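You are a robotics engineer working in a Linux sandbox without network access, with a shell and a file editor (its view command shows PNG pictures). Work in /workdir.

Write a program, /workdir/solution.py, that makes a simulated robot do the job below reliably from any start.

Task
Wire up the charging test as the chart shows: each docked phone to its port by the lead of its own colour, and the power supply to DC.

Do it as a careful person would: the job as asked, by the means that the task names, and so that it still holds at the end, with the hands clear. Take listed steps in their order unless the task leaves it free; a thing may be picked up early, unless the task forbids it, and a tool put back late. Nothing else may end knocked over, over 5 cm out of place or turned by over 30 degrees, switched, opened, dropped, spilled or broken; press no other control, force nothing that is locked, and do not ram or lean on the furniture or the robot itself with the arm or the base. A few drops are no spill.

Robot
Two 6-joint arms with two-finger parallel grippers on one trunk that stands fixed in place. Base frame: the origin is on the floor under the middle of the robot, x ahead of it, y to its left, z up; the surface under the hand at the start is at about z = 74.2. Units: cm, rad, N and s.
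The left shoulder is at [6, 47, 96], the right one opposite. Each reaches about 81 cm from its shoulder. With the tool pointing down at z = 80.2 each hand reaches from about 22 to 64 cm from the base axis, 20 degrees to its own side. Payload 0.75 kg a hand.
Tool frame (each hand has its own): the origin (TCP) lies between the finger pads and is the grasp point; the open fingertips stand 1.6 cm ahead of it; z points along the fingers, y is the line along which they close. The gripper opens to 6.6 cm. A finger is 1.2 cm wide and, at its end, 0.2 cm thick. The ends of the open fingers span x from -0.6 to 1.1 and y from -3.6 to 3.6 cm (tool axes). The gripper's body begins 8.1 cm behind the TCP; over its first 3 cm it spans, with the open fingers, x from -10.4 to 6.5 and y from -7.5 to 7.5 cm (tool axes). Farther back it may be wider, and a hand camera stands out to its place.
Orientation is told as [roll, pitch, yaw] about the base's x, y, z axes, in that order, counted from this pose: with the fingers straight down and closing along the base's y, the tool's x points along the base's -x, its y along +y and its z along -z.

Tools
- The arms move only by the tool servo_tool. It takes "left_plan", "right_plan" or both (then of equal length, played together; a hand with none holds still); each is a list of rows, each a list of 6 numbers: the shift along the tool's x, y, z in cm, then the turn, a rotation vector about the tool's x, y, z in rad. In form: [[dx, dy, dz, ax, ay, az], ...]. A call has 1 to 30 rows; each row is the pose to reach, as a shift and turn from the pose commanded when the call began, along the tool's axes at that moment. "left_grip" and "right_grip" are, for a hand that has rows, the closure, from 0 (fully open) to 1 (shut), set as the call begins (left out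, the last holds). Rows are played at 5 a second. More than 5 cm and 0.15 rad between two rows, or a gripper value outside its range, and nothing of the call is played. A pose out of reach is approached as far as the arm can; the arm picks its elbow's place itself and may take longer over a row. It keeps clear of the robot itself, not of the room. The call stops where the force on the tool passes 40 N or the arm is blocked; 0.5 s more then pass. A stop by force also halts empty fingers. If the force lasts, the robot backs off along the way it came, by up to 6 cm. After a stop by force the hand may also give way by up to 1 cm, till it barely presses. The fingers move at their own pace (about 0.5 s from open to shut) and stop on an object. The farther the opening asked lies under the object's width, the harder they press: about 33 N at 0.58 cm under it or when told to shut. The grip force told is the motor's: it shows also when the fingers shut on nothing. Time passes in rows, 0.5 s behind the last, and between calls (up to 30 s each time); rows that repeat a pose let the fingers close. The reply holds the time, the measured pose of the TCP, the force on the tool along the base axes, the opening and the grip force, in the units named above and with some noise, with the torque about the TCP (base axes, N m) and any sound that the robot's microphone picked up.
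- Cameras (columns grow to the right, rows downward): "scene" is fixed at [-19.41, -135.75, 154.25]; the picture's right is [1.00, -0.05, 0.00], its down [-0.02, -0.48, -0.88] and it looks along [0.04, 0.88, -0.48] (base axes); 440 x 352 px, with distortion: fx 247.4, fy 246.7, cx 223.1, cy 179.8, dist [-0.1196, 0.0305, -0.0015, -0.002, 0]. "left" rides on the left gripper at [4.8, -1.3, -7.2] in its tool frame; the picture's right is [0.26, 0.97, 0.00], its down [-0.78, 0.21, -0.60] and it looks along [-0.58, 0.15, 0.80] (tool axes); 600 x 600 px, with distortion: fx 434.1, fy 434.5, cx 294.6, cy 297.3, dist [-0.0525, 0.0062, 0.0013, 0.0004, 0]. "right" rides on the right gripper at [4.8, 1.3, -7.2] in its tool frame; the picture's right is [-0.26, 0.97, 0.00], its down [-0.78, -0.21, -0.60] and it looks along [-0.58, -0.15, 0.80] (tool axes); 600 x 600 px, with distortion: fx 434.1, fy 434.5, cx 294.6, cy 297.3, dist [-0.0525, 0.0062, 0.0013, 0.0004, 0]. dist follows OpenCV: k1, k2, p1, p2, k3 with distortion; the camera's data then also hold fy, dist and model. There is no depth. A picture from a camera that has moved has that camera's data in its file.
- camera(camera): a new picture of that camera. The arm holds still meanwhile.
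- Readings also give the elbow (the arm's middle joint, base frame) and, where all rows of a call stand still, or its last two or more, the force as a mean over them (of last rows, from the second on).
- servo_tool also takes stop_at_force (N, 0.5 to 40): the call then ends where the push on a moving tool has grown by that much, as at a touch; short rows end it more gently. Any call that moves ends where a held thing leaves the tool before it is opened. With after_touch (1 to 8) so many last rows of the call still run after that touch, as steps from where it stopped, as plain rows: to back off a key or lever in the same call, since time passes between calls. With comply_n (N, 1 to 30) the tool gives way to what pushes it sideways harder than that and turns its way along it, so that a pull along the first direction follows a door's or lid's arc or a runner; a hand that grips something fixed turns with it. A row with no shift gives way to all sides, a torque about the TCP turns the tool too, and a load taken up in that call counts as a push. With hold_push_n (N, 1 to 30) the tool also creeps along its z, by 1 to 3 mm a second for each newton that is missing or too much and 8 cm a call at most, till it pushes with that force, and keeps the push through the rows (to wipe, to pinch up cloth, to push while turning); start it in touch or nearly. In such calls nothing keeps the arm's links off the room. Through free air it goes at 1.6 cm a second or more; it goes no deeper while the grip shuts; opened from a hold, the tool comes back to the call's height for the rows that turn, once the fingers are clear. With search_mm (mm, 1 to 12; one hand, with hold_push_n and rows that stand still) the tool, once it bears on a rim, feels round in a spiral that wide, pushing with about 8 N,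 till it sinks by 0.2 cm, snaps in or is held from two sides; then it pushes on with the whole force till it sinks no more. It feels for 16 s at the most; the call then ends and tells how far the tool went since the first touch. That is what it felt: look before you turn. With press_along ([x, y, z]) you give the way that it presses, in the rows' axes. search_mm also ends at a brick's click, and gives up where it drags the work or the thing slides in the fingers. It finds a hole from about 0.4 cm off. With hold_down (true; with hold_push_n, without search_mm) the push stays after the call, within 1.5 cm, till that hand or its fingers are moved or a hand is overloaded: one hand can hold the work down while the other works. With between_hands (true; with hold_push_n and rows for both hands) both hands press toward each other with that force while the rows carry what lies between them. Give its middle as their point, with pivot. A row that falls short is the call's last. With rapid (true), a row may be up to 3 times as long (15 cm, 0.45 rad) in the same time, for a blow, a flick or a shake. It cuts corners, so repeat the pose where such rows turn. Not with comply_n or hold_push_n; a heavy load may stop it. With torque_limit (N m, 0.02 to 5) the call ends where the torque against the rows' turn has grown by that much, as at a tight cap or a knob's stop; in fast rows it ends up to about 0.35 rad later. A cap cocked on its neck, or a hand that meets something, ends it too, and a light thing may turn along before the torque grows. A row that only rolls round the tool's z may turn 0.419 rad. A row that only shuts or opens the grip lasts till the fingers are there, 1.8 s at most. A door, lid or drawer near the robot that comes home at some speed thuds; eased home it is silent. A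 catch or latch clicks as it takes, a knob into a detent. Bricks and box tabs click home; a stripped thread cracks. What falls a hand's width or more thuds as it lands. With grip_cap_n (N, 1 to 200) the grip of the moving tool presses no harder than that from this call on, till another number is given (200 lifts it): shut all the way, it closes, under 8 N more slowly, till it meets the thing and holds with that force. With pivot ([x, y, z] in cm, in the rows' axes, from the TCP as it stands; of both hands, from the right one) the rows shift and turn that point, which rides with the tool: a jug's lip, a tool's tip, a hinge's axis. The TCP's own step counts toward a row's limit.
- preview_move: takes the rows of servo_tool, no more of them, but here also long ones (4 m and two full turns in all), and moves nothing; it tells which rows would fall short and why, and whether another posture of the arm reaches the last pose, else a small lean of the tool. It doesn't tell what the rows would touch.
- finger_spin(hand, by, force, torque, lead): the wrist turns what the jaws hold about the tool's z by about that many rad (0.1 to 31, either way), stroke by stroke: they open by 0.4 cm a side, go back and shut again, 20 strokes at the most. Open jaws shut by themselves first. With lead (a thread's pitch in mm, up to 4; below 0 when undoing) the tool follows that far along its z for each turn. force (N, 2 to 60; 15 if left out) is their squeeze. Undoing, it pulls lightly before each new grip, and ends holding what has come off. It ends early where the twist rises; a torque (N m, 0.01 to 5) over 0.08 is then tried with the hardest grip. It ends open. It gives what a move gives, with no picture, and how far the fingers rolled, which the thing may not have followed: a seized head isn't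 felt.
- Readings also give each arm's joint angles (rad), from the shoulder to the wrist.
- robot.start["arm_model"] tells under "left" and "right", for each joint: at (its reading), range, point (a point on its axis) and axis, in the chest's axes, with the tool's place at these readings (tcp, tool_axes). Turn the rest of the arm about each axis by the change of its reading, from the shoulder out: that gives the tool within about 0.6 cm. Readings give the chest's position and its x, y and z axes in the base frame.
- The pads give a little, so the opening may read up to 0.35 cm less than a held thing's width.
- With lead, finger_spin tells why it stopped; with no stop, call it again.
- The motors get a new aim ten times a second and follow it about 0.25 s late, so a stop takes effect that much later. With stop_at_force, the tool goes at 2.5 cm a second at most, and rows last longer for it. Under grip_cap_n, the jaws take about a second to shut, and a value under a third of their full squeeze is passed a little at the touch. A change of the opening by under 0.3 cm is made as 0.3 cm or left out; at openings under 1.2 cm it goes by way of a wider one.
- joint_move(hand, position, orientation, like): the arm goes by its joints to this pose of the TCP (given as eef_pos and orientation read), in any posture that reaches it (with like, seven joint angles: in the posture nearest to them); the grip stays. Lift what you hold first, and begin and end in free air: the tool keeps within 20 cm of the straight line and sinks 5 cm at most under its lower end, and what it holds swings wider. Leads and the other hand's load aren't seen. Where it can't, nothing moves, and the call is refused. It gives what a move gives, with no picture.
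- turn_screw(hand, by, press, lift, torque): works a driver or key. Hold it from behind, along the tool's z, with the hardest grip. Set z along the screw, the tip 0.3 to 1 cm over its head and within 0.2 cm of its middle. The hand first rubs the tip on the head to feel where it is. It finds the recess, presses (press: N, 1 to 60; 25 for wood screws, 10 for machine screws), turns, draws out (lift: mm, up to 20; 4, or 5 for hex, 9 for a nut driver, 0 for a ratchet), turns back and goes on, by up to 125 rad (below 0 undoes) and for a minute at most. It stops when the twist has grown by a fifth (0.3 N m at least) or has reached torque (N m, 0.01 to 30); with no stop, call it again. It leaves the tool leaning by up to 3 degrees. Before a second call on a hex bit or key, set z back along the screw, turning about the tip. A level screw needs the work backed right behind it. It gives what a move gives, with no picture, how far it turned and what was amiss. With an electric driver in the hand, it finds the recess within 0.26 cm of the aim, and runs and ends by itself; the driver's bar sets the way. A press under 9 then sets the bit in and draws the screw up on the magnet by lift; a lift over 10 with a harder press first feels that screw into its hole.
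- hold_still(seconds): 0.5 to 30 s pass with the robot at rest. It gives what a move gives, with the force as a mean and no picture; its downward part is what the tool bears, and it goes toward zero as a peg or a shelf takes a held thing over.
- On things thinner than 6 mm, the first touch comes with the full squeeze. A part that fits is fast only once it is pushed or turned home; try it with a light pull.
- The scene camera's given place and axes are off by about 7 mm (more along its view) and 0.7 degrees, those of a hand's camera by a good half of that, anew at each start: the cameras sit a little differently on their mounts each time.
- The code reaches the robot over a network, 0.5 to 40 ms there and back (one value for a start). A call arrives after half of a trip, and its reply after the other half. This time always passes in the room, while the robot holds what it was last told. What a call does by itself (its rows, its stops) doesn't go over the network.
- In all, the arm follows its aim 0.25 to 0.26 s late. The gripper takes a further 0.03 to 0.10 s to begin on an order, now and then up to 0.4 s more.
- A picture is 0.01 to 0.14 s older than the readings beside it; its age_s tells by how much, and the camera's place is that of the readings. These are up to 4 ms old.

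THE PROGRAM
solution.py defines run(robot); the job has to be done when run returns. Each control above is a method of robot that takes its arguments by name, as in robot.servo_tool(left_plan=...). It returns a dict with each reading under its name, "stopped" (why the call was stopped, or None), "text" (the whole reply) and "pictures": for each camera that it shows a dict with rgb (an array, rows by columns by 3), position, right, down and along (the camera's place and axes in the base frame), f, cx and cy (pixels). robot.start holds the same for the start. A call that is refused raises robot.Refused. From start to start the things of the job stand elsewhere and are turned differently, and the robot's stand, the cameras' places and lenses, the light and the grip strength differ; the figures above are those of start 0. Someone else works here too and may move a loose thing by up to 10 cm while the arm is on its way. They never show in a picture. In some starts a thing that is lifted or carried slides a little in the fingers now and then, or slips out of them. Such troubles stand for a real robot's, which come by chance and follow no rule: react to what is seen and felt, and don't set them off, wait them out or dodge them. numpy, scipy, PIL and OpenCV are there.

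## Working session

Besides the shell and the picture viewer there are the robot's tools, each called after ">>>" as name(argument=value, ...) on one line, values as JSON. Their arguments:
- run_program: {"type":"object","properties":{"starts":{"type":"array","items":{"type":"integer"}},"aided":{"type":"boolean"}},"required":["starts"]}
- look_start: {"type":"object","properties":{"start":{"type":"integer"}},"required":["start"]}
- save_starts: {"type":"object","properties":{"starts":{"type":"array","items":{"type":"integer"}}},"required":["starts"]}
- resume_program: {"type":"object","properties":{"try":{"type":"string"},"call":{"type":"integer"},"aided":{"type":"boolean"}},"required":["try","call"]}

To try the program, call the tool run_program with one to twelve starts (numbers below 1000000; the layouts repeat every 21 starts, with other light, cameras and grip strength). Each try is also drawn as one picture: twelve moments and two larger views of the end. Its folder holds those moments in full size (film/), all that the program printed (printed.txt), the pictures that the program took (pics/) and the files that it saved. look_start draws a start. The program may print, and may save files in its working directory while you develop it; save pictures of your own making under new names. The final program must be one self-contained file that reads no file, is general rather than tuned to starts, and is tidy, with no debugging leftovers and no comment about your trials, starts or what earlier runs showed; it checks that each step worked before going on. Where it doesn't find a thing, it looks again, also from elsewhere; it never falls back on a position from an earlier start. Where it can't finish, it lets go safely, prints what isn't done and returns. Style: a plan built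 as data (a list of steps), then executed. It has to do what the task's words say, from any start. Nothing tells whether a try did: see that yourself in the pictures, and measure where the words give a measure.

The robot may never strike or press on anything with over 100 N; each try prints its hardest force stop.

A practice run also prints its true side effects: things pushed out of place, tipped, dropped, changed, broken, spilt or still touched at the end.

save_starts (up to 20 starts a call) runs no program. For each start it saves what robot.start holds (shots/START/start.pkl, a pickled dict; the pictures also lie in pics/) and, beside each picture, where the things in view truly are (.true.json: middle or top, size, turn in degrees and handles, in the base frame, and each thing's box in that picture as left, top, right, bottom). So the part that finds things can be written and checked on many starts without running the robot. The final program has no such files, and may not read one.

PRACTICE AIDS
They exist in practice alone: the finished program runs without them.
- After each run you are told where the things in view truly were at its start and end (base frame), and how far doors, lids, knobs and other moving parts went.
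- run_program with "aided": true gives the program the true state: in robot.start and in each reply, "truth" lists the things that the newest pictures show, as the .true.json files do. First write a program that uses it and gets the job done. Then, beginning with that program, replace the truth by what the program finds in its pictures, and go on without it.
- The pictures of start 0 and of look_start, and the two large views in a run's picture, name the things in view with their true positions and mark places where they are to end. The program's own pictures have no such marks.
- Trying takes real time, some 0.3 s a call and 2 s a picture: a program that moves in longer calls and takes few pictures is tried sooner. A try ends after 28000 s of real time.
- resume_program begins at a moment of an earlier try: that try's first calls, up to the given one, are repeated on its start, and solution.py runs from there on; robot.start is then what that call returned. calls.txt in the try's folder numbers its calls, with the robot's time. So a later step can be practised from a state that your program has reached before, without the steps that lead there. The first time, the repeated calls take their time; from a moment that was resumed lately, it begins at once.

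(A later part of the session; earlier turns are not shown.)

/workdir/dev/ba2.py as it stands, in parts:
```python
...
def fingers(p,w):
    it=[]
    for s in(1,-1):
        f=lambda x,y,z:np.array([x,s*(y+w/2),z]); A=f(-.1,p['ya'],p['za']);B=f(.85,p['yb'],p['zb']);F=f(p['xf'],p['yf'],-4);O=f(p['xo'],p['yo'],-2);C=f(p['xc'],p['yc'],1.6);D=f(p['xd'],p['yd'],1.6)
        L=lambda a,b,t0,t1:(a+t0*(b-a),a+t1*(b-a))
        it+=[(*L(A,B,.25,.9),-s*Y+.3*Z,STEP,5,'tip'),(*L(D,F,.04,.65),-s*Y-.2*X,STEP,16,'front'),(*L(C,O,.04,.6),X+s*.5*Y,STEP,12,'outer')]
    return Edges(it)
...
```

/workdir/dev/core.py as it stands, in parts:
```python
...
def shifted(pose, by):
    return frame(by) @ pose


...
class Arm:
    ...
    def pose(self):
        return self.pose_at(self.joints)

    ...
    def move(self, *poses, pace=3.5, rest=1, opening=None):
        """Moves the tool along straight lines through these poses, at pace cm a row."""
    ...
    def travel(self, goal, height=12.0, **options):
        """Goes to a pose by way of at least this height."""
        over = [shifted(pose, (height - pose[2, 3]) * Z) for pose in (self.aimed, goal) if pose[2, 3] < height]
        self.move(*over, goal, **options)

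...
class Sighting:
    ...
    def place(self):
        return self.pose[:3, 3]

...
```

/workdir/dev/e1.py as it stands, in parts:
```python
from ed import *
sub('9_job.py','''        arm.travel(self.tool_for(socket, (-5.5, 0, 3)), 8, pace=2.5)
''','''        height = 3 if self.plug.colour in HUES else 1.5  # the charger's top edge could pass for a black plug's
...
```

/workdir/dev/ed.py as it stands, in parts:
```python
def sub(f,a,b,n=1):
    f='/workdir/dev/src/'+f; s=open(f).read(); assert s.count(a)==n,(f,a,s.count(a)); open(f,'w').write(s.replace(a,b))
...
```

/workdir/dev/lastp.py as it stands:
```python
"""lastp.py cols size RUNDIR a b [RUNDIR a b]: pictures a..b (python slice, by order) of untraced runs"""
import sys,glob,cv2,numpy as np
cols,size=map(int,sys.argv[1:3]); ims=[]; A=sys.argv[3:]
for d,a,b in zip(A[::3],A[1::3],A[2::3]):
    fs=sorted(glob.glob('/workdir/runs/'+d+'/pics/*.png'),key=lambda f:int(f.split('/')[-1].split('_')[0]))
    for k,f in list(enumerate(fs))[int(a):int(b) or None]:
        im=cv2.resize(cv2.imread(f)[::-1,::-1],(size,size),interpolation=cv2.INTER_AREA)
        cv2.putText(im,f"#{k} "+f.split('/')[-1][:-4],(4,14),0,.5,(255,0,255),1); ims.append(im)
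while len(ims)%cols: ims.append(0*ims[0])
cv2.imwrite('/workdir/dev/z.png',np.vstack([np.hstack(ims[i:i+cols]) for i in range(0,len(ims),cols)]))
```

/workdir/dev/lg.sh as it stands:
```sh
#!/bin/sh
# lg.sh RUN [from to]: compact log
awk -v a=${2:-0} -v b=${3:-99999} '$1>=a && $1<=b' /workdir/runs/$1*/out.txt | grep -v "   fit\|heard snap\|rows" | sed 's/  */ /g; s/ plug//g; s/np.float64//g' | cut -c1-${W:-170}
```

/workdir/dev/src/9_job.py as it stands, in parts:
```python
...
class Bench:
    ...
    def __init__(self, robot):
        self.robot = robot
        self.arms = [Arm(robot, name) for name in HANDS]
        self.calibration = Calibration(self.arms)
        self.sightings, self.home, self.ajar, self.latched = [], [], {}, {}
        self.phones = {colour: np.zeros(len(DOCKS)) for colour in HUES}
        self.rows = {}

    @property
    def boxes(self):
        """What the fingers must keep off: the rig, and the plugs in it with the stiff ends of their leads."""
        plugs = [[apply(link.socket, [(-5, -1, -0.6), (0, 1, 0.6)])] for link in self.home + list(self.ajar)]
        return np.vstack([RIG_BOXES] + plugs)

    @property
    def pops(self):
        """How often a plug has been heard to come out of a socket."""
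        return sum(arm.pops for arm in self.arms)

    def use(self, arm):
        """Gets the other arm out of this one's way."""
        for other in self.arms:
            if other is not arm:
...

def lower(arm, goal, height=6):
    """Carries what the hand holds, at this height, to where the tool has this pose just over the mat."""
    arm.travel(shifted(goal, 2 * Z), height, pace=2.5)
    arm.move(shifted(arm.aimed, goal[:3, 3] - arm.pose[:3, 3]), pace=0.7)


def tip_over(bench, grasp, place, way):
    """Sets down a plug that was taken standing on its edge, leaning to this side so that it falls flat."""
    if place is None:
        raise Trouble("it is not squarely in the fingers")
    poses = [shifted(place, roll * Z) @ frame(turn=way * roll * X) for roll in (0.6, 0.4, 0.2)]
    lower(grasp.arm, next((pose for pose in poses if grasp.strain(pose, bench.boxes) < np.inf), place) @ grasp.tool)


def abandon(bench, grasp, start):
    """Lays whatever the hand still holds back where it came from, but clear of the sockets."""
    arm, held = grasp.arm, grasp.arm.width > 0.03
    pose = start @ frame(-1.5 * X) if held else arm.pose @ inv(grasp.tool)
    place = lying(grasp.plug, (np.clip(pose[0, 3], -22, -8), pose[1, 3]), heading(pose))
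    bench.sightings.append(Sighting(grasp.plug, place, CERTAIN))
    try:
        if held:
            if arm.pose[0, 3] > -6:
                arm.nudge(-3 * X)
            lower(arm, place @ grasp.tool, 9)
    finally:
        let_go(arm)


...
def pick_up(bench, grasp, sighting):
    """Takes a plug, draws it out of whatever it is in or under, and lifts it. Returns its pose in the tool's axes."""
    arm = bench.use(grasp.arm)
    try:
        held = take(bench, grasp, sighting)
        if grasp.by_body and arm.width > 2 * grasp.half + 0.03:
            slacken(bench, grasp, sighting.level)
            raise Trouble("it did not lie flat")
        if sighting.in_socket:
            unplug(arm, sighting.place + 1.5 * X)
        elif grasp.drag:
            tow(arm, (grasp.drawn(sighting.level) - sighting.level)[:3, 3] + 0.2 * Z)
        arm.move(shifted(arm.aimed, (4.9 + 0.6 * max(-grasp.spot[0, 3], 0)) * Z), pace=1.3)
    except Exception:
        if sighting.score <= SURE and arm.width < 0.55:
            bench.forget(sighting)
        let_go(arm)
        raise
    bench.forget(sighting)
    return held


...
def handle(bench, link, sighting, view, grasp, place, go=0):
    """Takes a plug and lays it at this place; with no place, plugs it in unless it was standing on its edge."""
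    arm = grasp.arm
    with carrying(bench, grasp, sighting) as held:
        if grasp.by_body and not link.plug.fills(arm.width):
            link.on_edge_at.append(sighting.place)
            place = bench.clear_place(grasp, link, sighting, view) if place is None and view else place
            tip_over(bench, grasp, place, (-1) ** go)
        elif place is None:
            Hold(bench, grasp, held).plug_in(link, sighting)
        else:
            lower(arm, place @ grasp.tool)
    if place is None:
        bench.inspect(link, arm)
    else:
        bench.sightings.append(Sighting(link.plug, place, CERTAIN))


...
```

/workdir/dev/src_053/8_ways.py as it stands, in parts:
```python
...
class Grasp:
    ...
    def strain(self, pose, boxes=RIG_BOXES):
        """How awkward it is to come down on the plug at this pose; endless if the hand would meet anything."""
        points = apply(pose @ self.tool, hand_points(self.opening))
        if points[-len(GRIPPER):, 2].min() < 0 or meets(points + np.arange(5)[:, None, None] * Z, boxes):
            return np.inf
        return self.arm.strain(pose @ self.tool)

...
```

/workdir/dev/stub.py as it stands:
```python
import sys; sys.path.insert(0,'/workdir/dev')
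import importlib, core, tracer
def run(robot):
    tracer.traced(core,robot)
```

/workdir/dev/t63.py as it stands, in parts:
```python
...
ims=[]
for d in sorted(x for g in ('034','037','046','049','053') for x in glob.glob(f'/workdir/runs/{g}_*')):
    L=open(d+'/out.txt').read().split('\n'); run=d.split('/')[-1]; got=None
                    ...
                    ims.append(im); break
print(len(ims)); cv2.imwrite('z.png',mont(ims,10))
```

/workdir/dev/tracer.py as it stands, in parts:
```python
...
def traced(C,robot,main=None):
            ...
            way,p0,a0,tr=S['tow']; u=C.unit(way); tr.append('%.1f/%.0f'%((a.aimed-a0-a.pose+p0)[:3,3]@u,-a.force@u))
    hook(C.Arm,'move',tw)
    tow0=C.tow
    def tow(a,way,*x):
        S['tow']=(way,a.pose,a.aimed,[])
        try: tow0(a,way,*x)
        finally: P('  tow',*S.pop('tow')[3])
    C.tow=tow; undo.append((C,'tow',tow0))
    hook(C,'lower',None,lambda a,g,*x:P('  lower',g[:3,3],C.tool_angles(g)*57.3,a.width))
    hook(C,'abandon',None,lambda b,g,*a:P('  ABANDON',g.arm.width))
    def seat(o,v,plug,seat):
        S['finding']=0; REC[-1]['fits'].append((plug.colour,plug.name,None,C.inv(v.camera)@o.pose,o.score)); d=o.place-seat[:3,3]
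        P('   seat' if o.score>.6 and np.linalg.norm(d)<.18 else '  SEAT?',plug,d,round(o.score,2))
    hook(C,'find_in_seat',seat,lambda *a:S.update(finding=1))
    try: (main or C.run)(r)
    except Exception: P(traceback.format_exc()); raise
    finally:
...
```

View /workdir/dev/z.png

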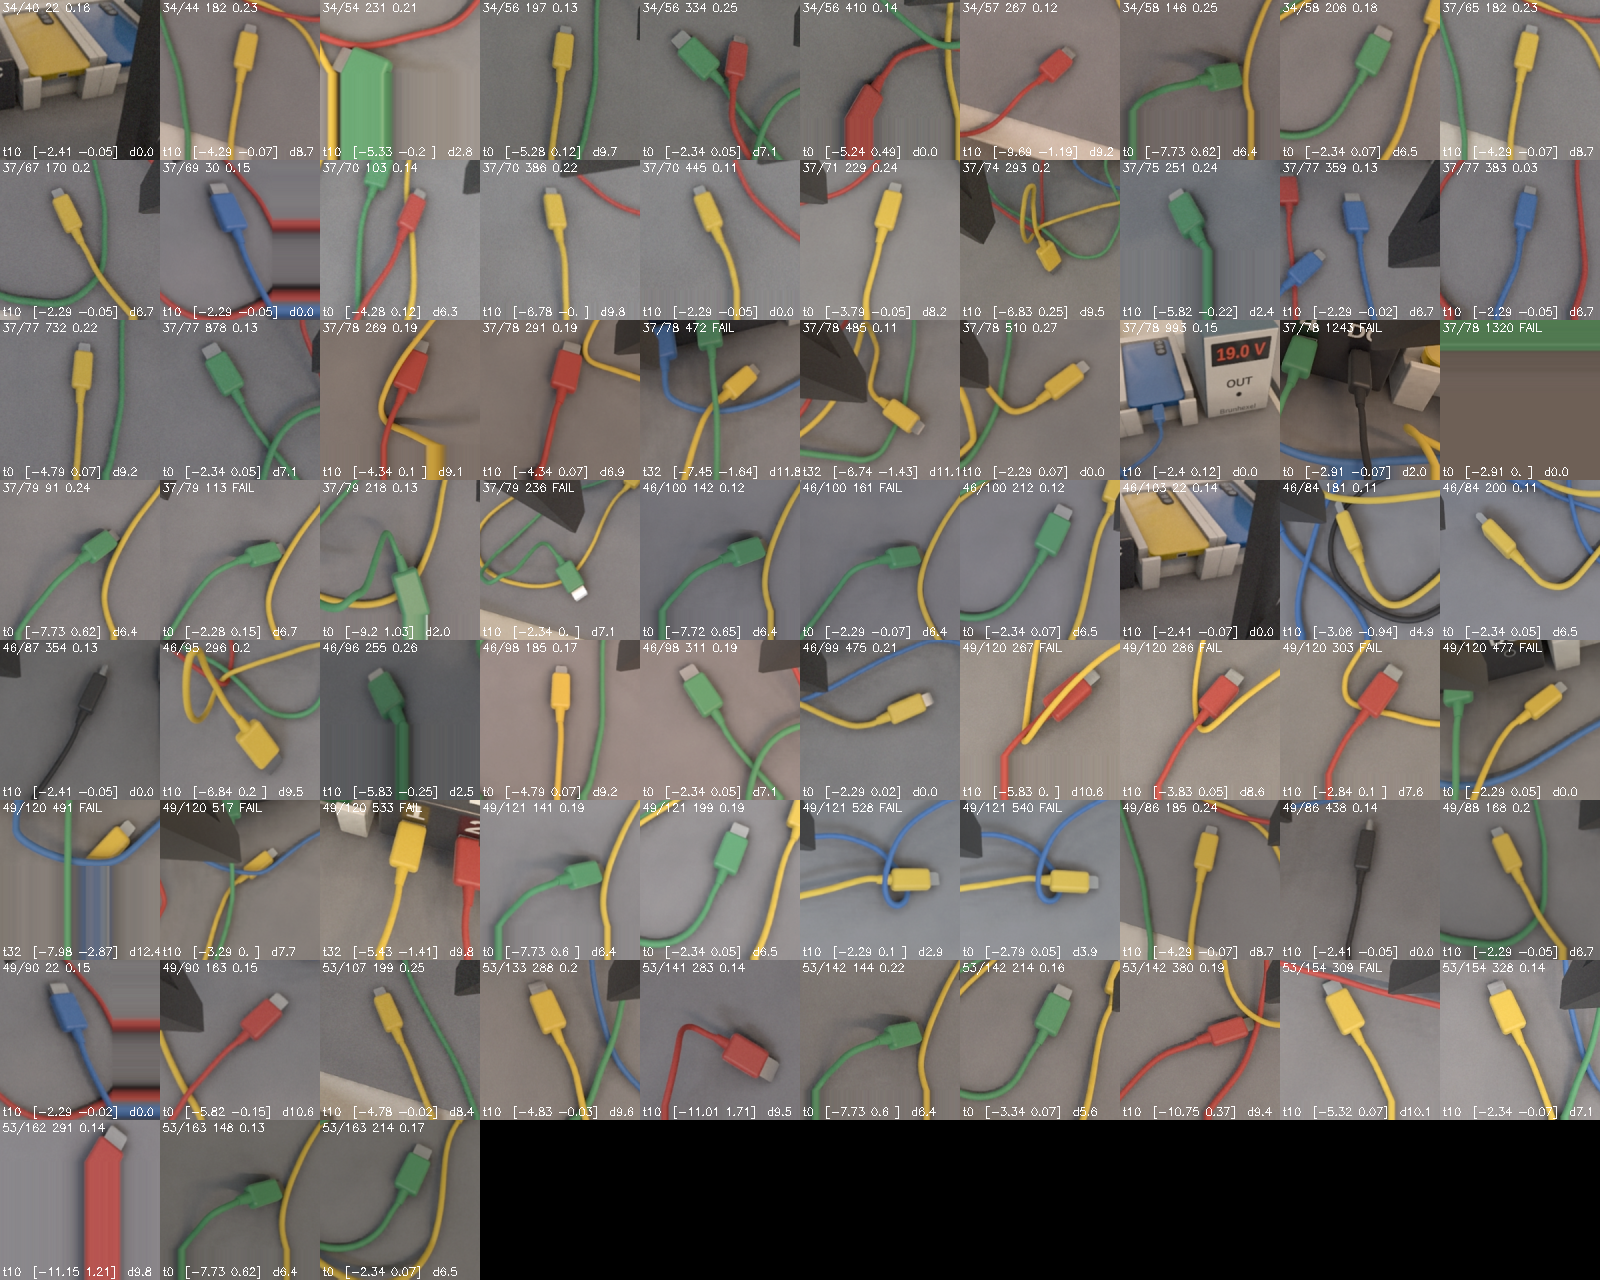

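```bash
cd /workdir/dev; python3 - <<'EOF'
from ed import *
sub('8_ways.py','''    @property
    def tool(self):''','''    @property
    def dangle(self):
        """How far the plug may hang below the fingers."""
        return 0.6 * max(-self.spot[0, 3], 0)

    @property
    def tool(self):''')
sub('9_job.py','(4.9 + 0.6 * max(-grasp.spot[0, 3], 0)) * Z','(4.9 + grasp.dangle) * Z')
sub('9_job.py','''def lower(arm, goal, height=6):
    """Carries what the hand holds, at this height, to where the tool has this pose just over the mat."""
    arm.travel(shifted(goal, 2 * Z), height, pace=2.5)
    arm.move(shifted(arm.aimed, goal[:3, 3] - arm.pose[:3, 3]), pace=0.7)
''','''def lower(grasp, place, height=6):
    """Carries a plug at this height to a place on the mat; one that dangles is trailed backward as it lands."""
    arm, goal = grasp.arm, place @ grasp.tool
    slope = (height + grasp.dangle - goal[2, 3]) * Z - 0.8 * place[:3, :3] @ grasp.spot[:3, 3]
    arm.travel(shifted(goal, slope), height, pace=2.5, rest=0)
    arm.move(shifted(goal, 2 * slope / slope[2]), pace=2.5)
    arm.move(shifted(arm.aimed, (goal - arm.pose)[:3, 3]), pace=0.7)
''')
sub('9_job.py','''    lower(grasp.arm, next((pose for pose in poses if grasp.strain(pose, bench.boxes) < np.inf), place) @ grasp.tool)''','''    lower(grasp, next((pose for pose in poses if grasp.strain(pose, bench.boxes) < np.inf), place))''')
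sub('9_job.py','lower(arm, place @ grasp.tool, 9)','lower(grasp, place, 9)')
sub('9_job.py','lower(arm, place @ grasp.tool)','lower(grasp, place)')
EOF
sed -i "s/hook(C,'lower',None,lambda a,g,\*x:P('  lower',g\[:3,3\],C.tool_angles(g)\*57.3,a.width))/hook(C,'lower',None,lambda g,p,*x:P('  lower',eul(p),g.arm.width))/" tracer.py; grep -n "'lower'" tracer.py; sh build.sh; python3 unused.py; python3 lastp.py 5 300 055_start226 56 71
```

```text
70:    hook(C,'lower',None,lambda g,p,*x:P('  lower',eul(p),g.arm.width))
[]
```

View /workdir/dev/z.png

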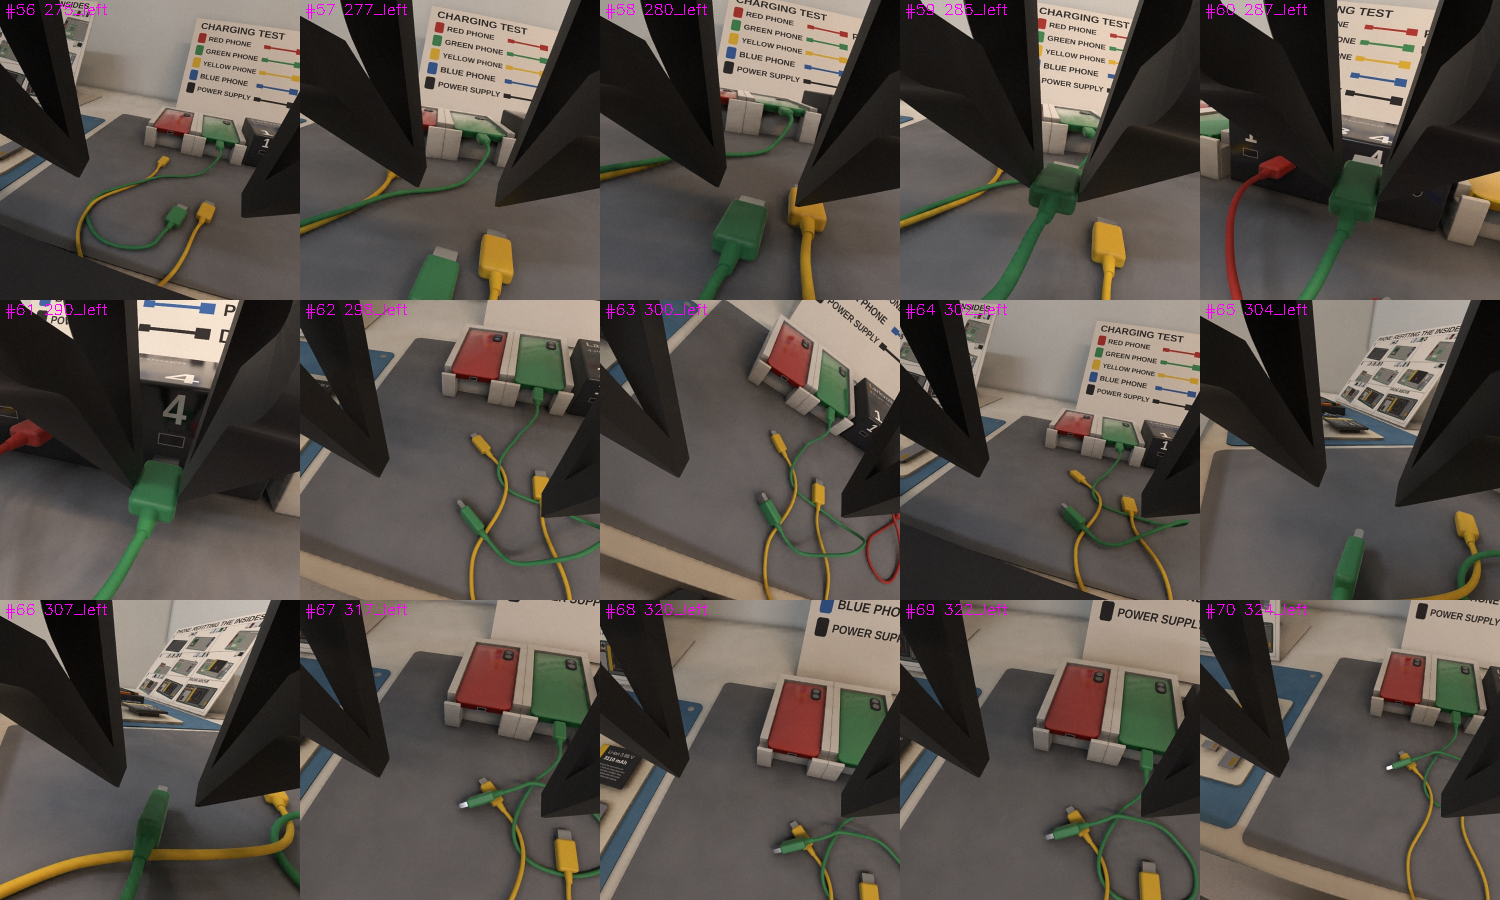

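```bash
cd /workdir/dev; cp stub.py ../solution.py; python3 -c "import core"
```

```text
(no output)
```

>>> run_program(starts=[222,226,238,242,243,245,259,267,268,252])

```text
start 222: the program ran to its end; ended at 765 s after 577 calls; force stops 0; side effects: none; picture: runs/056_start222/film.png
truly, at the start (base frame, cm): red lead middle [38.9, -15.5, 74.4]; red wide plug middle [50.4, -18.9, 74.6], turned -84.0 degrees; green lead middle [30.7, 6.5, 73.5]; green slim plug middle [39.9, 13.9, 74.6], turned -73.0 degrees; green wide plug middle [42.5, 5.3, 74.6], turned -73.0 degrees; yellow lead middle [38.0, 7.2, 74.4]; yellow slim plug middle [50.5, 5.6, 74.6], turned -127.0 degrees; yellow wide plug middle [45.2, -1.7, 74.6], turned -127.0 degrees; blue lead middle [35.9, -27.3, 74.4]; blue slim plug middle [46.8, -22.7, 74.6], turned -88.0 degrees; blue wide plug middle [47.1, -31.6, 74.6], turned -101.0 degrees; black lead middle [34.0, -39.7, 74.4]; black round plug middle [45.6, -36.3, 74.7], turned -103.0 degrees; black round plug middle [44.3, -45.3, 74.7], turned -96.0 degrees; docked phone middle [59.6, -39.0, 77.6], turned -99.0 degrees; docked phone middle [61.1, -30.1, 77.6], turned -99.0 degrees
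truly, at the end (base frame, cm): red lead middle [48.0, -1.9, 76.1]; red slim plug middle [59.4, 8.7, 77.6], turned -99.0 degrees; green lead middle [46.3, -7.7, 75.6]; green slim plug middle [57.9, -0.2, 77.6], turned -99.0 degrees; yellow lead middle [47.8, -15.3, 76.5]; yellow slim plug middle [53.2, -28.7, 77.6], turned -102.0 degrees; blue lead middle [47.2, -25.6, 76.2]; blue slim plug middle [51.7, -37.6, 77.6], turned -101.0 degrees; black lead middle [43.5, -32.7, 75.7]; black round plug middle [50.0, -47.5, 77.4], turned -98.0 degrees; short parts rest middle [54.8, 35.8, 74.8], turned -99.0 degrees; docked phone middle [59.7, -39.0, 77.6], turned -100.0 degrees; phone battery middle [57.8, 32.7, 75.7], turned -99.0 degrees; docked phone middle [61.2, -30.1, 77.6], turned -99.0 degrees; freshly glued phone middle [41.4, -75.0, 76.1], turned -99.0 degrees; stripped phone frame middle [63.9, 57.1, 76.6], turned -99.0 degrees

start 226: the program ran to its end; ended at 786 s after 621 calls; force stops 0; side effects: none; picture: runs/056_start226/film.png
truly, at the start (base frame, cm): red lead middle [34.6, -12.9, 74.4]; red slim plug middle [42.7, -4.3, 74.6], turned -66.0 degrees; red wide plug middle [46.6, -12.4, 74.6], turned -65.0 degrees; green lead middle [25.9, 25.1, 74.3]; green slim plug middle [37.7, 24.5, 74.6], turned -115.0 degrees; green wide plug middle [34.0, 16.3, 74.6], turned -115.0 degrees; yellow lead middle [32.6, 21.5, 74.8]; yellow slim plug middle [44.2, 24.4, 74.6], turned -99.0 degrees; yellow wide plug middle [42.9, 15.5, 74.6], turned -99.0 degrees; blue lead middle [35.7, -14.4, 74.5]; blue slim plug middle [45.8, -8.0, 74.6], turned -79.0 degrees; blue wide plug middle [47.4, -16.8, 74.6], turned -79.0 degrees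; black lead middle [26.7, -22.2, 74.2]; black round plug middle [36.8, -15.3, 74.8], turned -75.0 degrees; black round plug middle [38.2, -24.2, 74.7], turned -78.0 degrees; docked phone middle [57.2, 16.5, 77.6], turned -87.0 degrees
truly, at the end (base frame, cm): red lead middle [39.7, 13.3, 75.4]; red slim plug middle [48.6, 25.1, 77.6], turned -87.0 degrees; red wide plug middle [49.8, 5.1, 77.4], turned -87.0 degrees; green lead middle [42.1, 4.2, 77.2]; green slim plug middle [49.0, 15.9, 77.6], turned -83.0 degrees; green wide plug middle [50.2, -1.9, 77.4], turned -87.0 degrees; yellow lead middle [42.2, -0.1, 76.6]; yellow wide plug middle [49.5, 8.6, 77.3], turned 94.0 degrees; blue lead middle [43.5, -9.2, 76.6]; blue wide plug middle [50.0, 1.5, 77.4], turned -85.0 degrees; black lead middle [42.0, -19.1, 75.7]; black round plug middle [51.7, -31.9, 77.4], turned -86.0 degrees; phone battery middle [41.7, 48.1, 75.7], turned -87.0 degrees; short parts rest middle [38.1, 50.5, 74.8], turned -87.0 degrees; freshly glued phone middle [49.4, -60.6, 76.1], turned -87.0 degrees; docked phone middle [56.6, 25.5, 77.6], turned -87.0 degrees

start 238: the program ran to its end; ended at 745 s after 601 calls; force stops 1, the hardest at 40 N; side effects: none; picture: runs/056_start238/film.png
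truly, at the start (base frame, cm): red lead middle [28.5, 8.8, 74.5]; red slim plug middle [37.0, 17.9, 74.6], turned -63.0 degrees; red wide plug middle [40.4, 8.4, 74.6], turned -70.0 degrees; green slim plug middle [34.7, 35.2, 74.6], turned -81.0 degrees; green wide plug middle [36.2, 26.4, 74.6], turned -81.0 degrees; yellow lead middle [30.8, 24.7, 74.4]; yellow slim plug middle [40.0, 32.3, 74.6], turned -73.0 degrees; yellow wide plug middle [42.8, 23.7, 74.6], turned -73.0 degrees; blue lead middle [33.3, 10.0, 74.5]; blue slim plug middle [44.8, 12.6, 74.6], turned -100.0 degrees; blue wide plug middle [43.4, 3.6, 74.6], turned -98.0 degrees; black lead middle [33.0, -5.1, 74.4]; black round plug middle [45.0, -4.5, 74.7], turned -109.0 degrees; black round plug middle [42.0, -13.0, 74.7], turned -109.0 degrees; docked phone middle [56.1, -4.4, 77.6], turned -90.0 degrees; docked phone middle [56.4, 33.6, 77.6], turned -90.0 degrees
truly, at the end (base frame, cm): red lead middle [44.3, 17.9, 77.3]; red wide plug middle [48.2, 13.6, 77.4], turned -87.0 degrees; green lead middle [37.7, 16.3, 75.7]; green slim plug middle [48.3, 24.6, 77.6], turned -89.0 degrees; green wide plug middle [48.2, 6.7, 77.4], turned -95.0 degrees; yellow lead middle [41.0, 7.8, 76.4]; yellow slim plug middle [48.1, -4.2, 77.6], turned -93.0 degrees; yellow wide plug middle [48.3, 17.1, 77.4], turned -90.0 degrees; blue lead middle [38.6, -0.7, 75.8]; blue wide plug middle [48.2, 10.1, 77.3], turned 89.0 degrees; black lead middle [38.9, -9.8, 76.4]; black round plug middle [48.2, 3.1, 77.4], turned -90.0 degrees; freshly glued phone middle [43.7, -51.8, 76.1], turned -90.0 degrees; phone battery middle [42.9, 57.1, 75.7], turned -90.0 degrees; short parts rest middle [39.5, 59.7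, 74.8], turned -90.0 degrees; end stop middle [43.2, -62.3, 75.0], turned -90.0 degrees

start 242: the program ran to its end; ended at 650 s after 528 calls; force stops 0; side effects: none; picture: runs/056_start242/film.png
truly, at the start (base frame, cm): red lead middle [31.3, 12.2, 74.4]; red slim plug middle [43.1, 11.7, 74.6], turned -114.0 degrees; red wide plug middle [39.5, 3.5, 74.6], turned -114.0 degrees; green lead middle [24.3, 30.1, 73.9]; green slim plug middle [35.0, 35.2, 74.6], turned -87.0 degrees; green wide plug middle [35.6, 26.3, 74.7], turned -87.0 degrees; yellow lead middle [32.4, 27.6, 74.4]; yellow slim plug middle [44.2, 26.4, 74.6], turned -118.0 degrees; yellow wide plug middle [40.0, 18.4, 74.6], turned -118.0 degrees; blue lead middle [28.9, -0.9, 74.4]; blue slim plug middle [40.7, -1.1, 74.6], turned -113.0 degrees; blue wide plug middle [37.3, -9.4, 74.6], turned -113.0 degrees; black lead middle [26.3, -20.8, 74.4]; black round plug middle [36.7, -14.9, 74.7], turned -82.0 degrees; black round plug middle [37.9, -23.8, 74.7], turned -82.0 degrees; docked phone middle [56.8, -8.2, 77.6], turned -95.0 degrees
truly, at the end (base frame, cm): red lead middle [42.3, 17.4, 76.3]; red wide plug middle [50.2, 10.3, 77.4], turned -91.0 degrees; green lead middle [40.8, 10.1, 75.7]; green slim plug middle [51.2, 21.3, 77.6], turned -93.0 degrees; green wide plug middle [49.6, 3.3, 77.4], turned -90.0 degrees; yellow lead middle [41.6, 7.0, 76.5]; yellow wide plug middle [50.6, 13.9, 77.4], turned 85.0 degrees; blue lead middle [42.2, -5.0, 76.3]; blue wide plug middle [50.0, 6.8, 77.4], turned -92.0 degrees; black lead middle [39.4, -12.2, 75.8]; black round plug middle [49.4, -0.1, 77.4], turned -94.0 degrees; freshly glued phone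 middle [40.9, -54.6, 76.1], turned -95.0 degrees; phone battery middle [48.3, 54.1, 75.7], turned -95.0 degrees; short parts rest middle [45.1, 57.0, 74.8], turned -95.0 degrees; lilac back glass middle [50.8, -55.4, 75.7], turned -95.0 degrees; end stop middle [39.5, -65.0, 75.0], turned -95.0 degrees

start 243: the program ran to its end; ended at 787 s after 606 calls; force stops 0; side effects: none; picture: runs/056_start243/film.png
truly, at the start (base frame, cm): red lead middle [38.9, -15.5, 74.4]; red slim plug middle [49.5, -10.0, 74.6], turned -84.0 degrees; red wide plug middle [50.4, -18.9, 74.6], turned -84.0 degrees; green lead middle [30.7, 6.5, 73.5]; green slim plug middle [39.9, 13.9, 74.6], turned -73.0 degrees; green wide plug middle [42.5, 5.3, 74.6], turned -73.0 degrees; yellow lead middle [38.0, 7.2, 74.4]; yellow slim plug middle [50.5, 5.6, 74.6], turned -127.0 degrees; yellow wide plug middle [45.2, -1.6, 74.6], turned -127.0 degrees; blue lead middle [35.9, -27.3, 74.4]; blue slim plug middle [46.9, -22.7, 74.6], turned -88.0 degrees; blue wide plug middle [47.1, -31.6, 74.6], turned -101.0 degrees; black lead middle [34.0, -39.7, 74.4]; black round plug middle [45.7, -36.3, 74.7], turned -103.0 degrees; black round plug middle [44.3, -45.3, 74.7], turned -96.0 degrees; speaker cover middle [49.6, 32.3, 75.6], turned -99.0 degrees
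truly, at the end (base frame, cm): red lead middle [47.9, -1.8, 76.0]; red slim plug middle [59.4, 8.7, 77.6], turned -98.0 degrees; green lead middle [46.1, -7.3, 75.7]; green slim plug middle [57.9, -0.1, 77.6], turned -99.0 degrees; yellow slim plug middle [53.2, -28.7, 77.6], turned -102.0 degrees; blue lead middle [46.9, -25.5, 76.2]; blue slim plug middle [51.7, -37.6, 77.6], turned -101.0 degrees; black lead middle [43.5, -32.6, 75.7]; black round plug middle [50.1, -47.5, 77.4], turned -99.0 degrees; docked phone middle [59.7, -39.0, 77.6], turned -100.0 degrees; short parts rest middle [54.8, 35.9, 74.8], turned -99.0 degrees; phone battery middle [57.8, 32.7, 75.7], turned -99.0 degrees; docked phone middle [61.2, -30.1, 77.6], turned -99.0 degrees; freshly glued phone middle [41.4, -74.9, 76.1], turned -99.0 degrees; stripped phone frame middle [63.9, 57.1, 76.6], turned -99.0 degrees
437 green slim plug into the green phone: it has slid too far in the fingers
464 green slim plug into the green phone: it has slid too far in the fingers

start 245: the program ran to its end; ended at 623 s after 505 calls; force stops 0; side effects: none; picture: runs/056_start245/film.png
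truly, at the start (base frame, cm): red lead middle [35.2, 14.9, 74.5]; red slim plug middle [48.3, 18.9, 74.6], turned -91.0 degrees; red wide plug middle [43.9, 9.1, 74.6], turned -90.0 degrees; green lead middle [35.2, 42.3, 74.4]; green slim plug middle [46.1, 46.9, 74.6], turned -89.0 degrees; green wide plug middle [46.4, 38.0, 74.6], turned -89.0 degrees; yellow lead middle [34.5, 30.3, 74.4]; yellow slim plug middle [45.6, 34.4, 74.6], turned -92.0 degrees; yellow wide plug middle [45.4, 25.4, 74.6], turned -92.0 degrees; blue lead middle [33.2, 4.3, 74.4]; blue slim plug middle [42.3, 12.0, 74.6], turned -75.0 degrees; blue wide plug middle [45.1, 3.5, 74.6], turned -72.0 degrees; black lead middle [33.2, -20.1, 74.4]; black round plug middle [41.1, -11.1, 74.7], turned -63.0 degrees; black round plug middle [45.2, -19.2, 74.7], turned -63.0 degrees; docked phone middle [57.7, 38.0, 77.6], turned -86.0 degrees
truly, at the end (base frame, cm): red lead middle [41.1, 25.0, 75.4]; red wide plug middle [51.0, 17.5, 77.4], turned -84.0 degrees; green lead middle [43.8, 16.0, 76.8]; green slim plug middle [50.3, 28.5, 77.6], turned -85.0 degrees; green wide plug middle [51.3, 10.6, 77.4], turned -88.0 degrees; yellow lead middle [41.6, 10.9, 75.9]; yellow wide plug middle [50.7, 21.0, 77.4], turned 95.0 degrees; blue lead middle [46.8, 5.4, 76.7]; blue wide plug middle [51.2, 14.1, 77.4], turned -85.0 degrees; black lead middle [43.5, -6.6, 75.8]; black round plug middle [51.5, 7.1, 77.4], turned -88.0 degrees; freshly glued phone middle [51.0, -48.1, 76.1], turned -86.0 degrees; phone battery middle [42.7, 60.5, 75.7], turned -86.0 degrees; short parts rest middle [39.0, 62.9, 74.8], turned -86.0 degrees; docked phone middle [57.7, 38.0, 77.6], turned -86.0 degrees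; end stop middle [51.2, -58.6, 75.0], turned -86.0 degrees

start 259: the program ran to its end; ended at 685 s after 561 calls; force stops 0; side effects: none; picture: runs/056_start259/film.png
truly, at the start (base frame, cm): red lead middle [28.5, 8.8, 74.5]; red slim plug middle [37.0, 18.0, 74.6], turned -63.0 degrees; red wide plug middle [40.4, 8.4, 74.6], turned -70.0 degrees; green slim plug middle [34.7, 35.2, 74.6], turned -81.0 degrees; green wide plug middle [36.2, 26.4, 74.6], turned -81.0 degrees; yellow lead middle [30.8, 24.7, 74.4]; yellow slim plug middle [40.0, 32.3, 74.6], turned -73.0 degrees; yellow wide plug middle [42.8, 23.7, 74.6], turned -73.0 degrees; blue lead middle [33.3, 10.0, 74.5]; blue slim plug middle [44.8, 12.6, 74.6], turned -100.0 degrees; blue wide plug middle [43.4, 3.6, 74.6], turned -98.0 degrees; black lead middle [33.0, -5.1, 74.4]; black round plug middle [45.0, -4.5, 74.7], turned -109.0 degrees; black round plug middle [42.1, -13.0, 74.7], turned -109.0 degrees; docked phone middle [56.1, -4.4, 77.6], turned -90.0 degrees; docked phone middle [56.1, -13.4, 77.6], turned -90.0 degrees
truly, at the end (base frame, cm): red lead middle [43.9, 18.1, 77.3]; red wide plug middle [48.2, 13.7, 77.4], turned -91.0 degrees; green lead middle [37.7, 16.5, 75.7]; green slim plug middle [48.3, 24.6, 77.6], turned -89.0 degrees; green wide plug middle [48.2, 6.7, 77.4], turned -95.0 degrees; yellow lead middle [38.8, 8.0, 76.5]; yellow slim plug middle [48.1, -4.3, 77.6], turned -91.0 degrees; yellow wide plug middle [48.2, 17.1, 77.4], turned 91.0 degrees; blue lead middle [38.6, -0.7, 75.9]; blue wide plug middle [48.1, 10.2, 77.3], turned 90.0 degrees; black lead middle [38.8, -9.8, 76.4]; black round plug middle [48.1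, 3.1, 77.4], turned -89.0 degrees; freshly glued phone middle [43.8, -51.8, 76.1], turned -90.0 degrees; phone battery middle [42.9, 57.1, 75.7], turned -90.0 degrees; short parts rest middle [39.4, 59.7, 74.8], turned -90.0 degrees; end stop middle [43.2, -62.3, 75.0], turned -90.0 degrees

start 267: the program ran to its end; ended at 767 s after 570 calls; force stops 0; side effects: none; picture: runs/056_start267/film.png
truly, at the start (base frame, cm): red lead middle [33.9, 7.2, 74.6]; red slim plug middle [45.7, 7.9, 74.6], turned -110.0 degrees; red wide plug middle [42.9, -0.6, 74.6], turned -109.0 degrees; green lead middle [29.0, 34.8, 74.4]; green slim plug middle [40.9, 34.9, 74.6], turned -111.0 degrees; green wide plug middle [37.7, 26.5, 74.6], turned -111.0 degrees; yellow lead middle [34.9, 15.5, 74.4]; yellow slim plug middle [43.9, 23.3, 74.6], turned -71.0 degrees; yellow wide plug middle [46.9, 14.8, 74.6], turned -71.0 degrees; blue lead middle [37.2, -16.0, 74.5]; blue slim plug middle [46.2, -8.7, 74.6], turned -67.0 degrees; blue wide plug middle [49.7, -17.0, 74.6], turned -67.0 degrees; black lead middle [30.5, -16.4, 74.1]; black round plug middle [42.5, -15.6, 74.7], turned -108.0 degrees; black round plug middle [39.6, -24.2, 74.7], turned -108.0 degrees; docked phone middle [57.9, 19.5, 77.6], turned -79.0 degrees
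truly, at the end (base frame, cm): red lead middle [40.7, 13.8, 75.7]; red slim plug middle [48.3, 26.9, 77.6], turned -79.0 degrees; red wide plug middle [52.0, 7.2, 77.4], turned -79.0 degrees; green lead middle [41.3, 7.2, 75.8]; green slim plug middle [50.0, 18.1, 77.6], turned -79.0 degrees; green wide plug middle [53.2, 0.4, 77.4], turned -80.0 degrees; yellow lead middle [45.2, 0.6, 76.3]; yellow wide plug middle [51.3, 10.6, 77.4], turned 104.0 degrees; blue lead middle [50.5, -9.1, 76.0]; blue wide plug middle [52.6, 3.7, 77.4], turned -77.0 degrees; black lead middle [51.1, -16.3, 76.5]; black round plug middle [58.9, -29.1, 77.3], turned -79.0 degrees; short parts rest middle [34.5, 50.7, 74.8], turned -79.0 degrees; docked phone middle [56.2, 28.4, 77.6], turned -79.0 degrees; stripped phone frame middle [35.7, 73.9, 76.6], turned -79.0 degrees; freshly glued phone middle [60.3, -57.9, 76.1], turned -79.0 degrees

start 268: the program ran to its end; ended at 800 s after 623 calls; force stops 0; side effects: none; picture: runs/056_start268/film.png
truly, at the start (base frame, cm): red lead middle [34.6, -12.9, 74.4]; red slim plug middle [42.7, -4.3, 74.6], turned -66.0 degrees; red wide plug middle [46.6, -12.4, 74.6], turned -65.0 degrees; green lead middle [25.9, 25.1, 74.3]; green slim plug middle [37.7, 24.5, 74.6], turned -115.0 degrees; green wide plug middle [34.0, 16.3, 74.6], turned -115.0 degrees; yellow lead middle [32.6, 21.5, 74.8]; yellow slim plug middle [44.2, 24.4, 74.6], turned -99.0 degrees; yellow wide plug middle [42.9, 15.5, 74.6], turned -99.0 degrees; blue lead middle [35.7, -14.4, 74.5]; blue slim plug middle [45.8, -8.0, 74.6], turned -79.0 degrees; blue wide plug middle [47.4, -16.8, 74.6], turned -79.0 degrees; black lead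 middle [26.7, -22.2, 74.2]; black round plug middle [36.8, -15.3, 74.8], turned -75.0 degrees; black round plug middle [38.2, -24.2, 74.7], turned -78.0 degrees; docked phone middle [58.8, -12.4, 77.6], turned -87.0 degrees
truly, at the end (base frame, cm): red lead middle [42.0, 16.2, 77.0]; red slim plug middle [48.6, 25.0, 77.6], turned -86.0 degrees; red wide plug middle [49.8, 5.1, 77.4], turned -88.0 degrees; green lead middle [45.7, 4.3, 76.3]; green slim plug middle [49.0, 15.9, 77.6], turned -82.0 degrees; green wide plug middle [50.2, -1.9, 77.4], turned -87.0 degrees; yellow lead middle [44.2, 1.3, 77.1]; yellow wide plug middle [49.6, 8.6, 77.4], turned 92.0 degrees; blue lead middle [41.1, -10.2, 76.0]; blue wide plug middle [50.0, 1.5, 77.4], turned 95.0 degrees; black lead middle [42.1, -19.2, 75.7]; black round plug middle [51.8, -31.9, 77.4], turned -86.0 degrees; short parts rest middle [38.1, 50.5, 74.8], turned -87.0 degrees; freshly glued phone middle [49.4, -60.6, 76.1], turned -87.0 degrees; docked phone middle [56.7, 25.5, 77.6], turned -87.0 degrees; stripped phone frame middle [42.3, 73.3, 76.6], turned -87.0 degrees
459 blue wide plug into port 3: it did not lie flat
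475 blue wide plug into port 3: it did not lie flat

start 252: the program ran to its end; ended at 791 s after 595 calls; force stops 0; side effects: none; picture: runs/056_start252/film.png
truly, at the start (base frame, cm): red lead middle [38.0, -4.5, 74.4]; red wide plug middle [47.2, -12.2, 74.6], turned -108.0 degrees; green lead middle [35.2, 26.4, 74.4]; green wide plug middle [45.4, 20.0, 74.6], turned -100.0 degrees; yellow lead middle [31.2, 4.6, 74.3]; yellow slim plug middle [43.2, 5.4, 74.6], turned -109.0 degrees; yellow wide plug middle [40.0, -3.4, 74.7], turned -107.0 degrees; blue slim plug middle [38.3, -7.6, 74.6], turned -83.0 degrees; black lead middle [35.1, -27.1, 74.4]; black round plug middle [46.5, -30.9, 74.7], turned -131.0 degrees; black round plug middle [40.7, -37.7, 74.7], turned -131.0 degrees; docked phone middle [57.6, -30.8, 77.6], turned -97.0 degrees; docked phone middle [58.7, -21.9, 77.6], turned -97.0 degrees; docked phone middle [62.3, 6.9, 77.6], turned -97.0 degrees; docked phone middle [63.4, 15.8, 77.6], turned -97.0 degrees; speaker cover middle [44.6, 39.9, 75.6], turned -97.0 degrees
truly, at the end (base frame, cm): red lead middle [44.0, 7.2, 75.6]; red slim plug middle [55.4, 16.8, 77.6], turned -96.0 degrees; red wide plug middle [53.0, -3.0, 77.4], turned -98.0 degrees; green lead middle [42.7, 0.5, 75.9]; green slim plug middle [54.3, 7.9, 77.6], turned -97.0 degrees; green wide plug middle [52.0, -10.0, 77.4], turned -97.0 degrees; yellow lead middle [42.6, -7.6, 75.7]; yellow wide plug middle [53.4, 0.5, 77.4], turned 83.0 degrees; blue lead middle [44.9, -15.5, 76.6]; blue slim plug middle [49.6, -29.8, 77.6], turned -99.0 degrees; blue wide plug middle [52.5, -6.5, 77.4], turned -94.0 degrees; black lead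 middle [41.1, -25.4, 75.7]; black round plug middle [48.3, -39.7, 77.4], turned -96.0 degrees; short parts rest middle [49.6, 43.8, 74.8], turned -97.0 degrees; phone battery middle [52.8, 40.7, 75.7], turned -97.0 degrees; freshly glued phone middle [40.8, -67.5, 76.1], turned -97.0 degrees
```

```bash
cd /workdir/dev; cp -r src src_056; grep -h "STOP\|heard" ../runs/056_*/out.txt | grep -v "heard snap" | cut -c1-120; grep -c "heard pop" ../runs/056_*/out.txt | tr '\n' ' '; echo; W=150 sh lg.sh 056_start243 405 500 | head -30; echo; awk '/STOP/{print $1}' ../runs/056_start238/out.txt
```

```text
 380   STOP stopped in row 3 (left hand): the arm was blocked; the commanded pose is now the measured one
 381   STOP stopped in row 6 (left hand): the force on the tool passed its limit at 40 N (the readings are from 
 474   heard pop
 405   heard pop
 436   heard pop
../runs/056_start222/out.txt:0 ../runs/056_start226/out.txt:0 ../runs/056_start238/out.txt:1 ../runs/056_start242/out.txt:1 ../runs/056_start243/out.txt:0 ../runs/056_start245/out.txt:0 ../runs/056_start252/out.txt:0 ../runs/056_start259/out.txt:1 ../runs/056_start267/out.txt:0 ../runs/056_start268/out.txt:0 
 406 gripped 1.17 [ 0.02 -0.06 -0.08 2.67 0.14 -0.13]
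 406 lower [ -9. 12. 0.39 0. 0. -15.45] 1.17
 413 seen green slim -8.9 12.0 0 (0.96)
 417 pick left tilt 46 spot [0.6 0. ] gap 0.7 drag 0.0 [-8.89 11.95 0.41 -0.07 2.29 0.26]
 425 gripped 1.17 [-0.1 -0.08 -0. 0.88 2.76 -0.13]
 431 ABANDON 1.17
 432 lower [-10.39 11.94 0.39 0. 0. 0.26] 1.17
 437 !! green slim into the green phone: it has slid too far in the fingers
 439 seen green slim -10.4 11.9 4 (0.93)
 439 seen black round -0.2 15.5 94 (0.31)
 443 pick left tilt 46 spot [0.2 0. ] gap 0.7 drag 0.0 [-10.41 11.91 0.4 1.98 1.63 3.96]
 452 gripped 1.17 [-0.21 -0.08 -0.01 0.37 2.86 -0.16]
 458 ABANDON 1.17
 459 lower [-11.9 11.81 0.39 0. 0. 3.96] 1.17
 464 !! green slim into the green phone: it has slid too far in the fingers
 466 seen green slim -12.1 12.0 13 (0.94)
 470 pick left tilt 46 spot [0.6 0. ] gap 0.35 drag 0.0 [-12.1 12.03 0.4 1.29 0.81 13.33]
 478 gripped 1.17 [-0.05 0.2 -0.04 0.84 2.1 0.22]
 493 approach True [-0.05 -0.1 -0. ] slack 1.1
 499 push True 4:0.07,-0.04,0.00 8:0.14,0.03,0.03 12:0.20,-0.00,-0.07 15:0.34,-0.06,-0.06 15:0.66,-0.04,0.03 15:0.64,-0.00,0.00

380
381
```

```bash
cd /workdir/dev; sed -i "s/('034','037','046','049','053')/sys.argv[1:]/; s/mont(ims,10)/mont(ims,8)/" t63.py; python3 t63.py 056
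```

```text
15
```

View /workdir/dev/z.png

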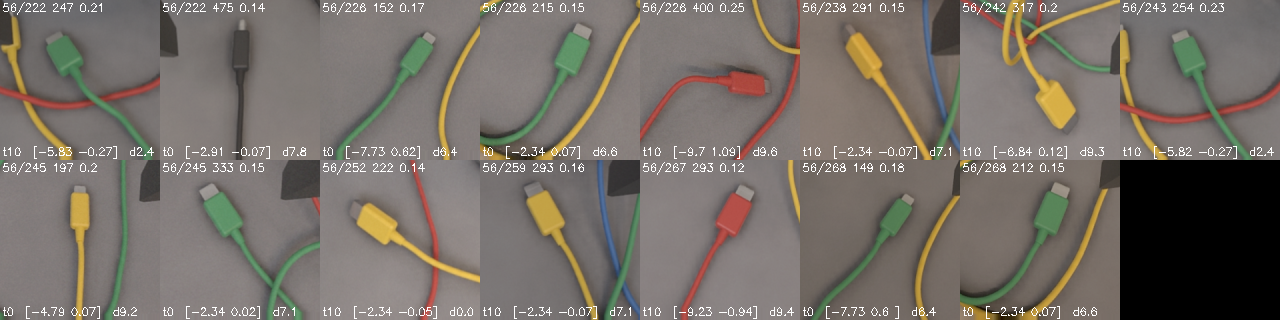

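```bash
cd /workdir/dev; W=330 sh lg.sh 056_start238 355 405 | grep -v seen; W=110 sh lg.sh 056_start238 440 500 | grep -i "red\|pop\|unpl"; echo; W=110 sh lg.sh 056_start259 400 460 | grep -i "red\|pop\|unpl"; echo; W=110 sh lg.sh 056_start242 370 430 | grep -i "SEAT?\|STEP\|pop\|unpl"; echo; awk '$1>=425 && $1<=432 || $1>=452 && $1<=458' ../runs/056_start243/out.txt | grep fit | sed 's/  */ /g'; grep -l "slid too far" ../runs/04[69]_*/out.txt ../runs/053_*/out.txt
```

```text
 369 approach True [ 0.01 -0.13 -0.11] slack 17.1
 380 STOP stopped in row 3 (left hand): the arm was blocked; the commanded pose is now the measured one
 381 STOP stopped in row 6 (left hand): the force on the tool passed its limit at 40 N (the readings are from 
 382 push False 4:0.19,0.01,-0.06 8:0.29,-0.01,-0.08 12:0.40,0.04,-0.07 15:0.56,0.04,-0.06 15:0.59,0.05,-0.08 17:0.64,0.05,-0.08 19:0.65,0.06,-0.09 21:0.66,0.06,-0.08 23:0.69,0.06,-0.06 25:0.68,0.06,-0.06 27:0.65,-0.02,-0.05 30-5:0.70,-0.04,-0.03 30-5:0.70,-0.01,-0.02
 399 approach True [0.04 0.03 0.04] slack 16.8
 405 push True 4:0.17,-0.03,0.05 8:0.27,-0.03,0.07 12:0.43,-0.00,0.06 15:0.69,0.01,0.06 15:0.83,-0.00,0.07 15:0.82,-0.05,0.07
 447 SEAT? red slim [-0.15 -0.37 0.11] 0.76
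 449 SEAT? red slim [-0.13 -0.38 0.04] 0.76
 451 SEAT? red slim [-0.17 -0.37 0.12] 0.76
 453 SEAT? red wide [-0.1 -0.16 0.01] 0.75
 458 == STEP red slim into the red phone
 474 heard pop
 476 unplugged at [-25. -0. -0.] 1.18

 409 SEAT? red slim [-0.15 -0.45 0.05] 0.76
 411 SEAT? red slim [-0.15 -0.45 0.04] 0.76
 413 SEAT? red slim [-0.2 -0.46 0.17] 0.76
 415 seat red wide [-0.01 -0.03 -0. ] 0.75
 420 == STEP red slim into the red phone
 436 heard pop
 437 unplugged at [-23. -0. -0.] 1.17

 379 SEAT? red slim [-0.07 -0.3 0.01] 0.76
 381 SEAT? red slim [-0.09 -0.3 0.02] 0.76
 383 SEAT? red slim [-0.07 -0.28 -0.02] 0.76
 383 SEAT? yellow wide [-0.5 -0. -0. ] 0.0
 385 SEAT? red wide [-0.12 -0.14 -0. ] 0.76
 385 SEAT? green wide [-0.5 0. -0. ] 0.0
 387 SEAT? green wide [-0.16 -0.18 0.02] 0.74
 387 SEAT? yellow slim [-0.5 -0. -0. ] 0.0
 390 == STEP red slim into the red phone
 405 heard pop
 406 unplugged at [-21. -0. -0.] 1.18

 426 fit green slim plug 0.58 moved [ 0.05 0.01 0.09 0.06 -0.37 -0.08] 
 426 fit green slim plug wide 0.63 moved [ 0.19 0.17 -0.65 0.79 12.8 2.23] 
 428 fit green slim plug 0.43 moved [ 0.03 0.01 0.17 0.46 -3.37 0.07] 
 428 fit green slim plug wide 0.62 moved [ 0.23 0.05 -0.44 0.52 7.2 0.1 ] 
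 431 fit green slim plug 0.65 moved [-0.07 0.12 -0.3 -0.47 6.11 2.38] 
 453 fit green slim plug 0.6 moved [ 0.01 -0.01 -0. -0.04 0.34 -0.48] 
 453 fit green slim plug wide 0.65 moved [ 0.2 0.17 -0.72 0.61 12.67 2.18] 
 455 fit green slim plug 0.42 moved [-0. -0.03 0.13 0.69 -2.3 -0.62] 
 455 fit green slim plug wide 0.63 moved [ 0.24 0.16 -0.74 0.49 12.56 2.14] 
 458 fit green slim plug 0.54 moved [ 0. 0.09 0. 0.3 -0.01 1.82] norig
 458 fit green slim plug wide 0.55 moved [ 0.02 0.09 0.01 0.44 -0.12 1.73] norig
../runs/049_start86/out.txt
```

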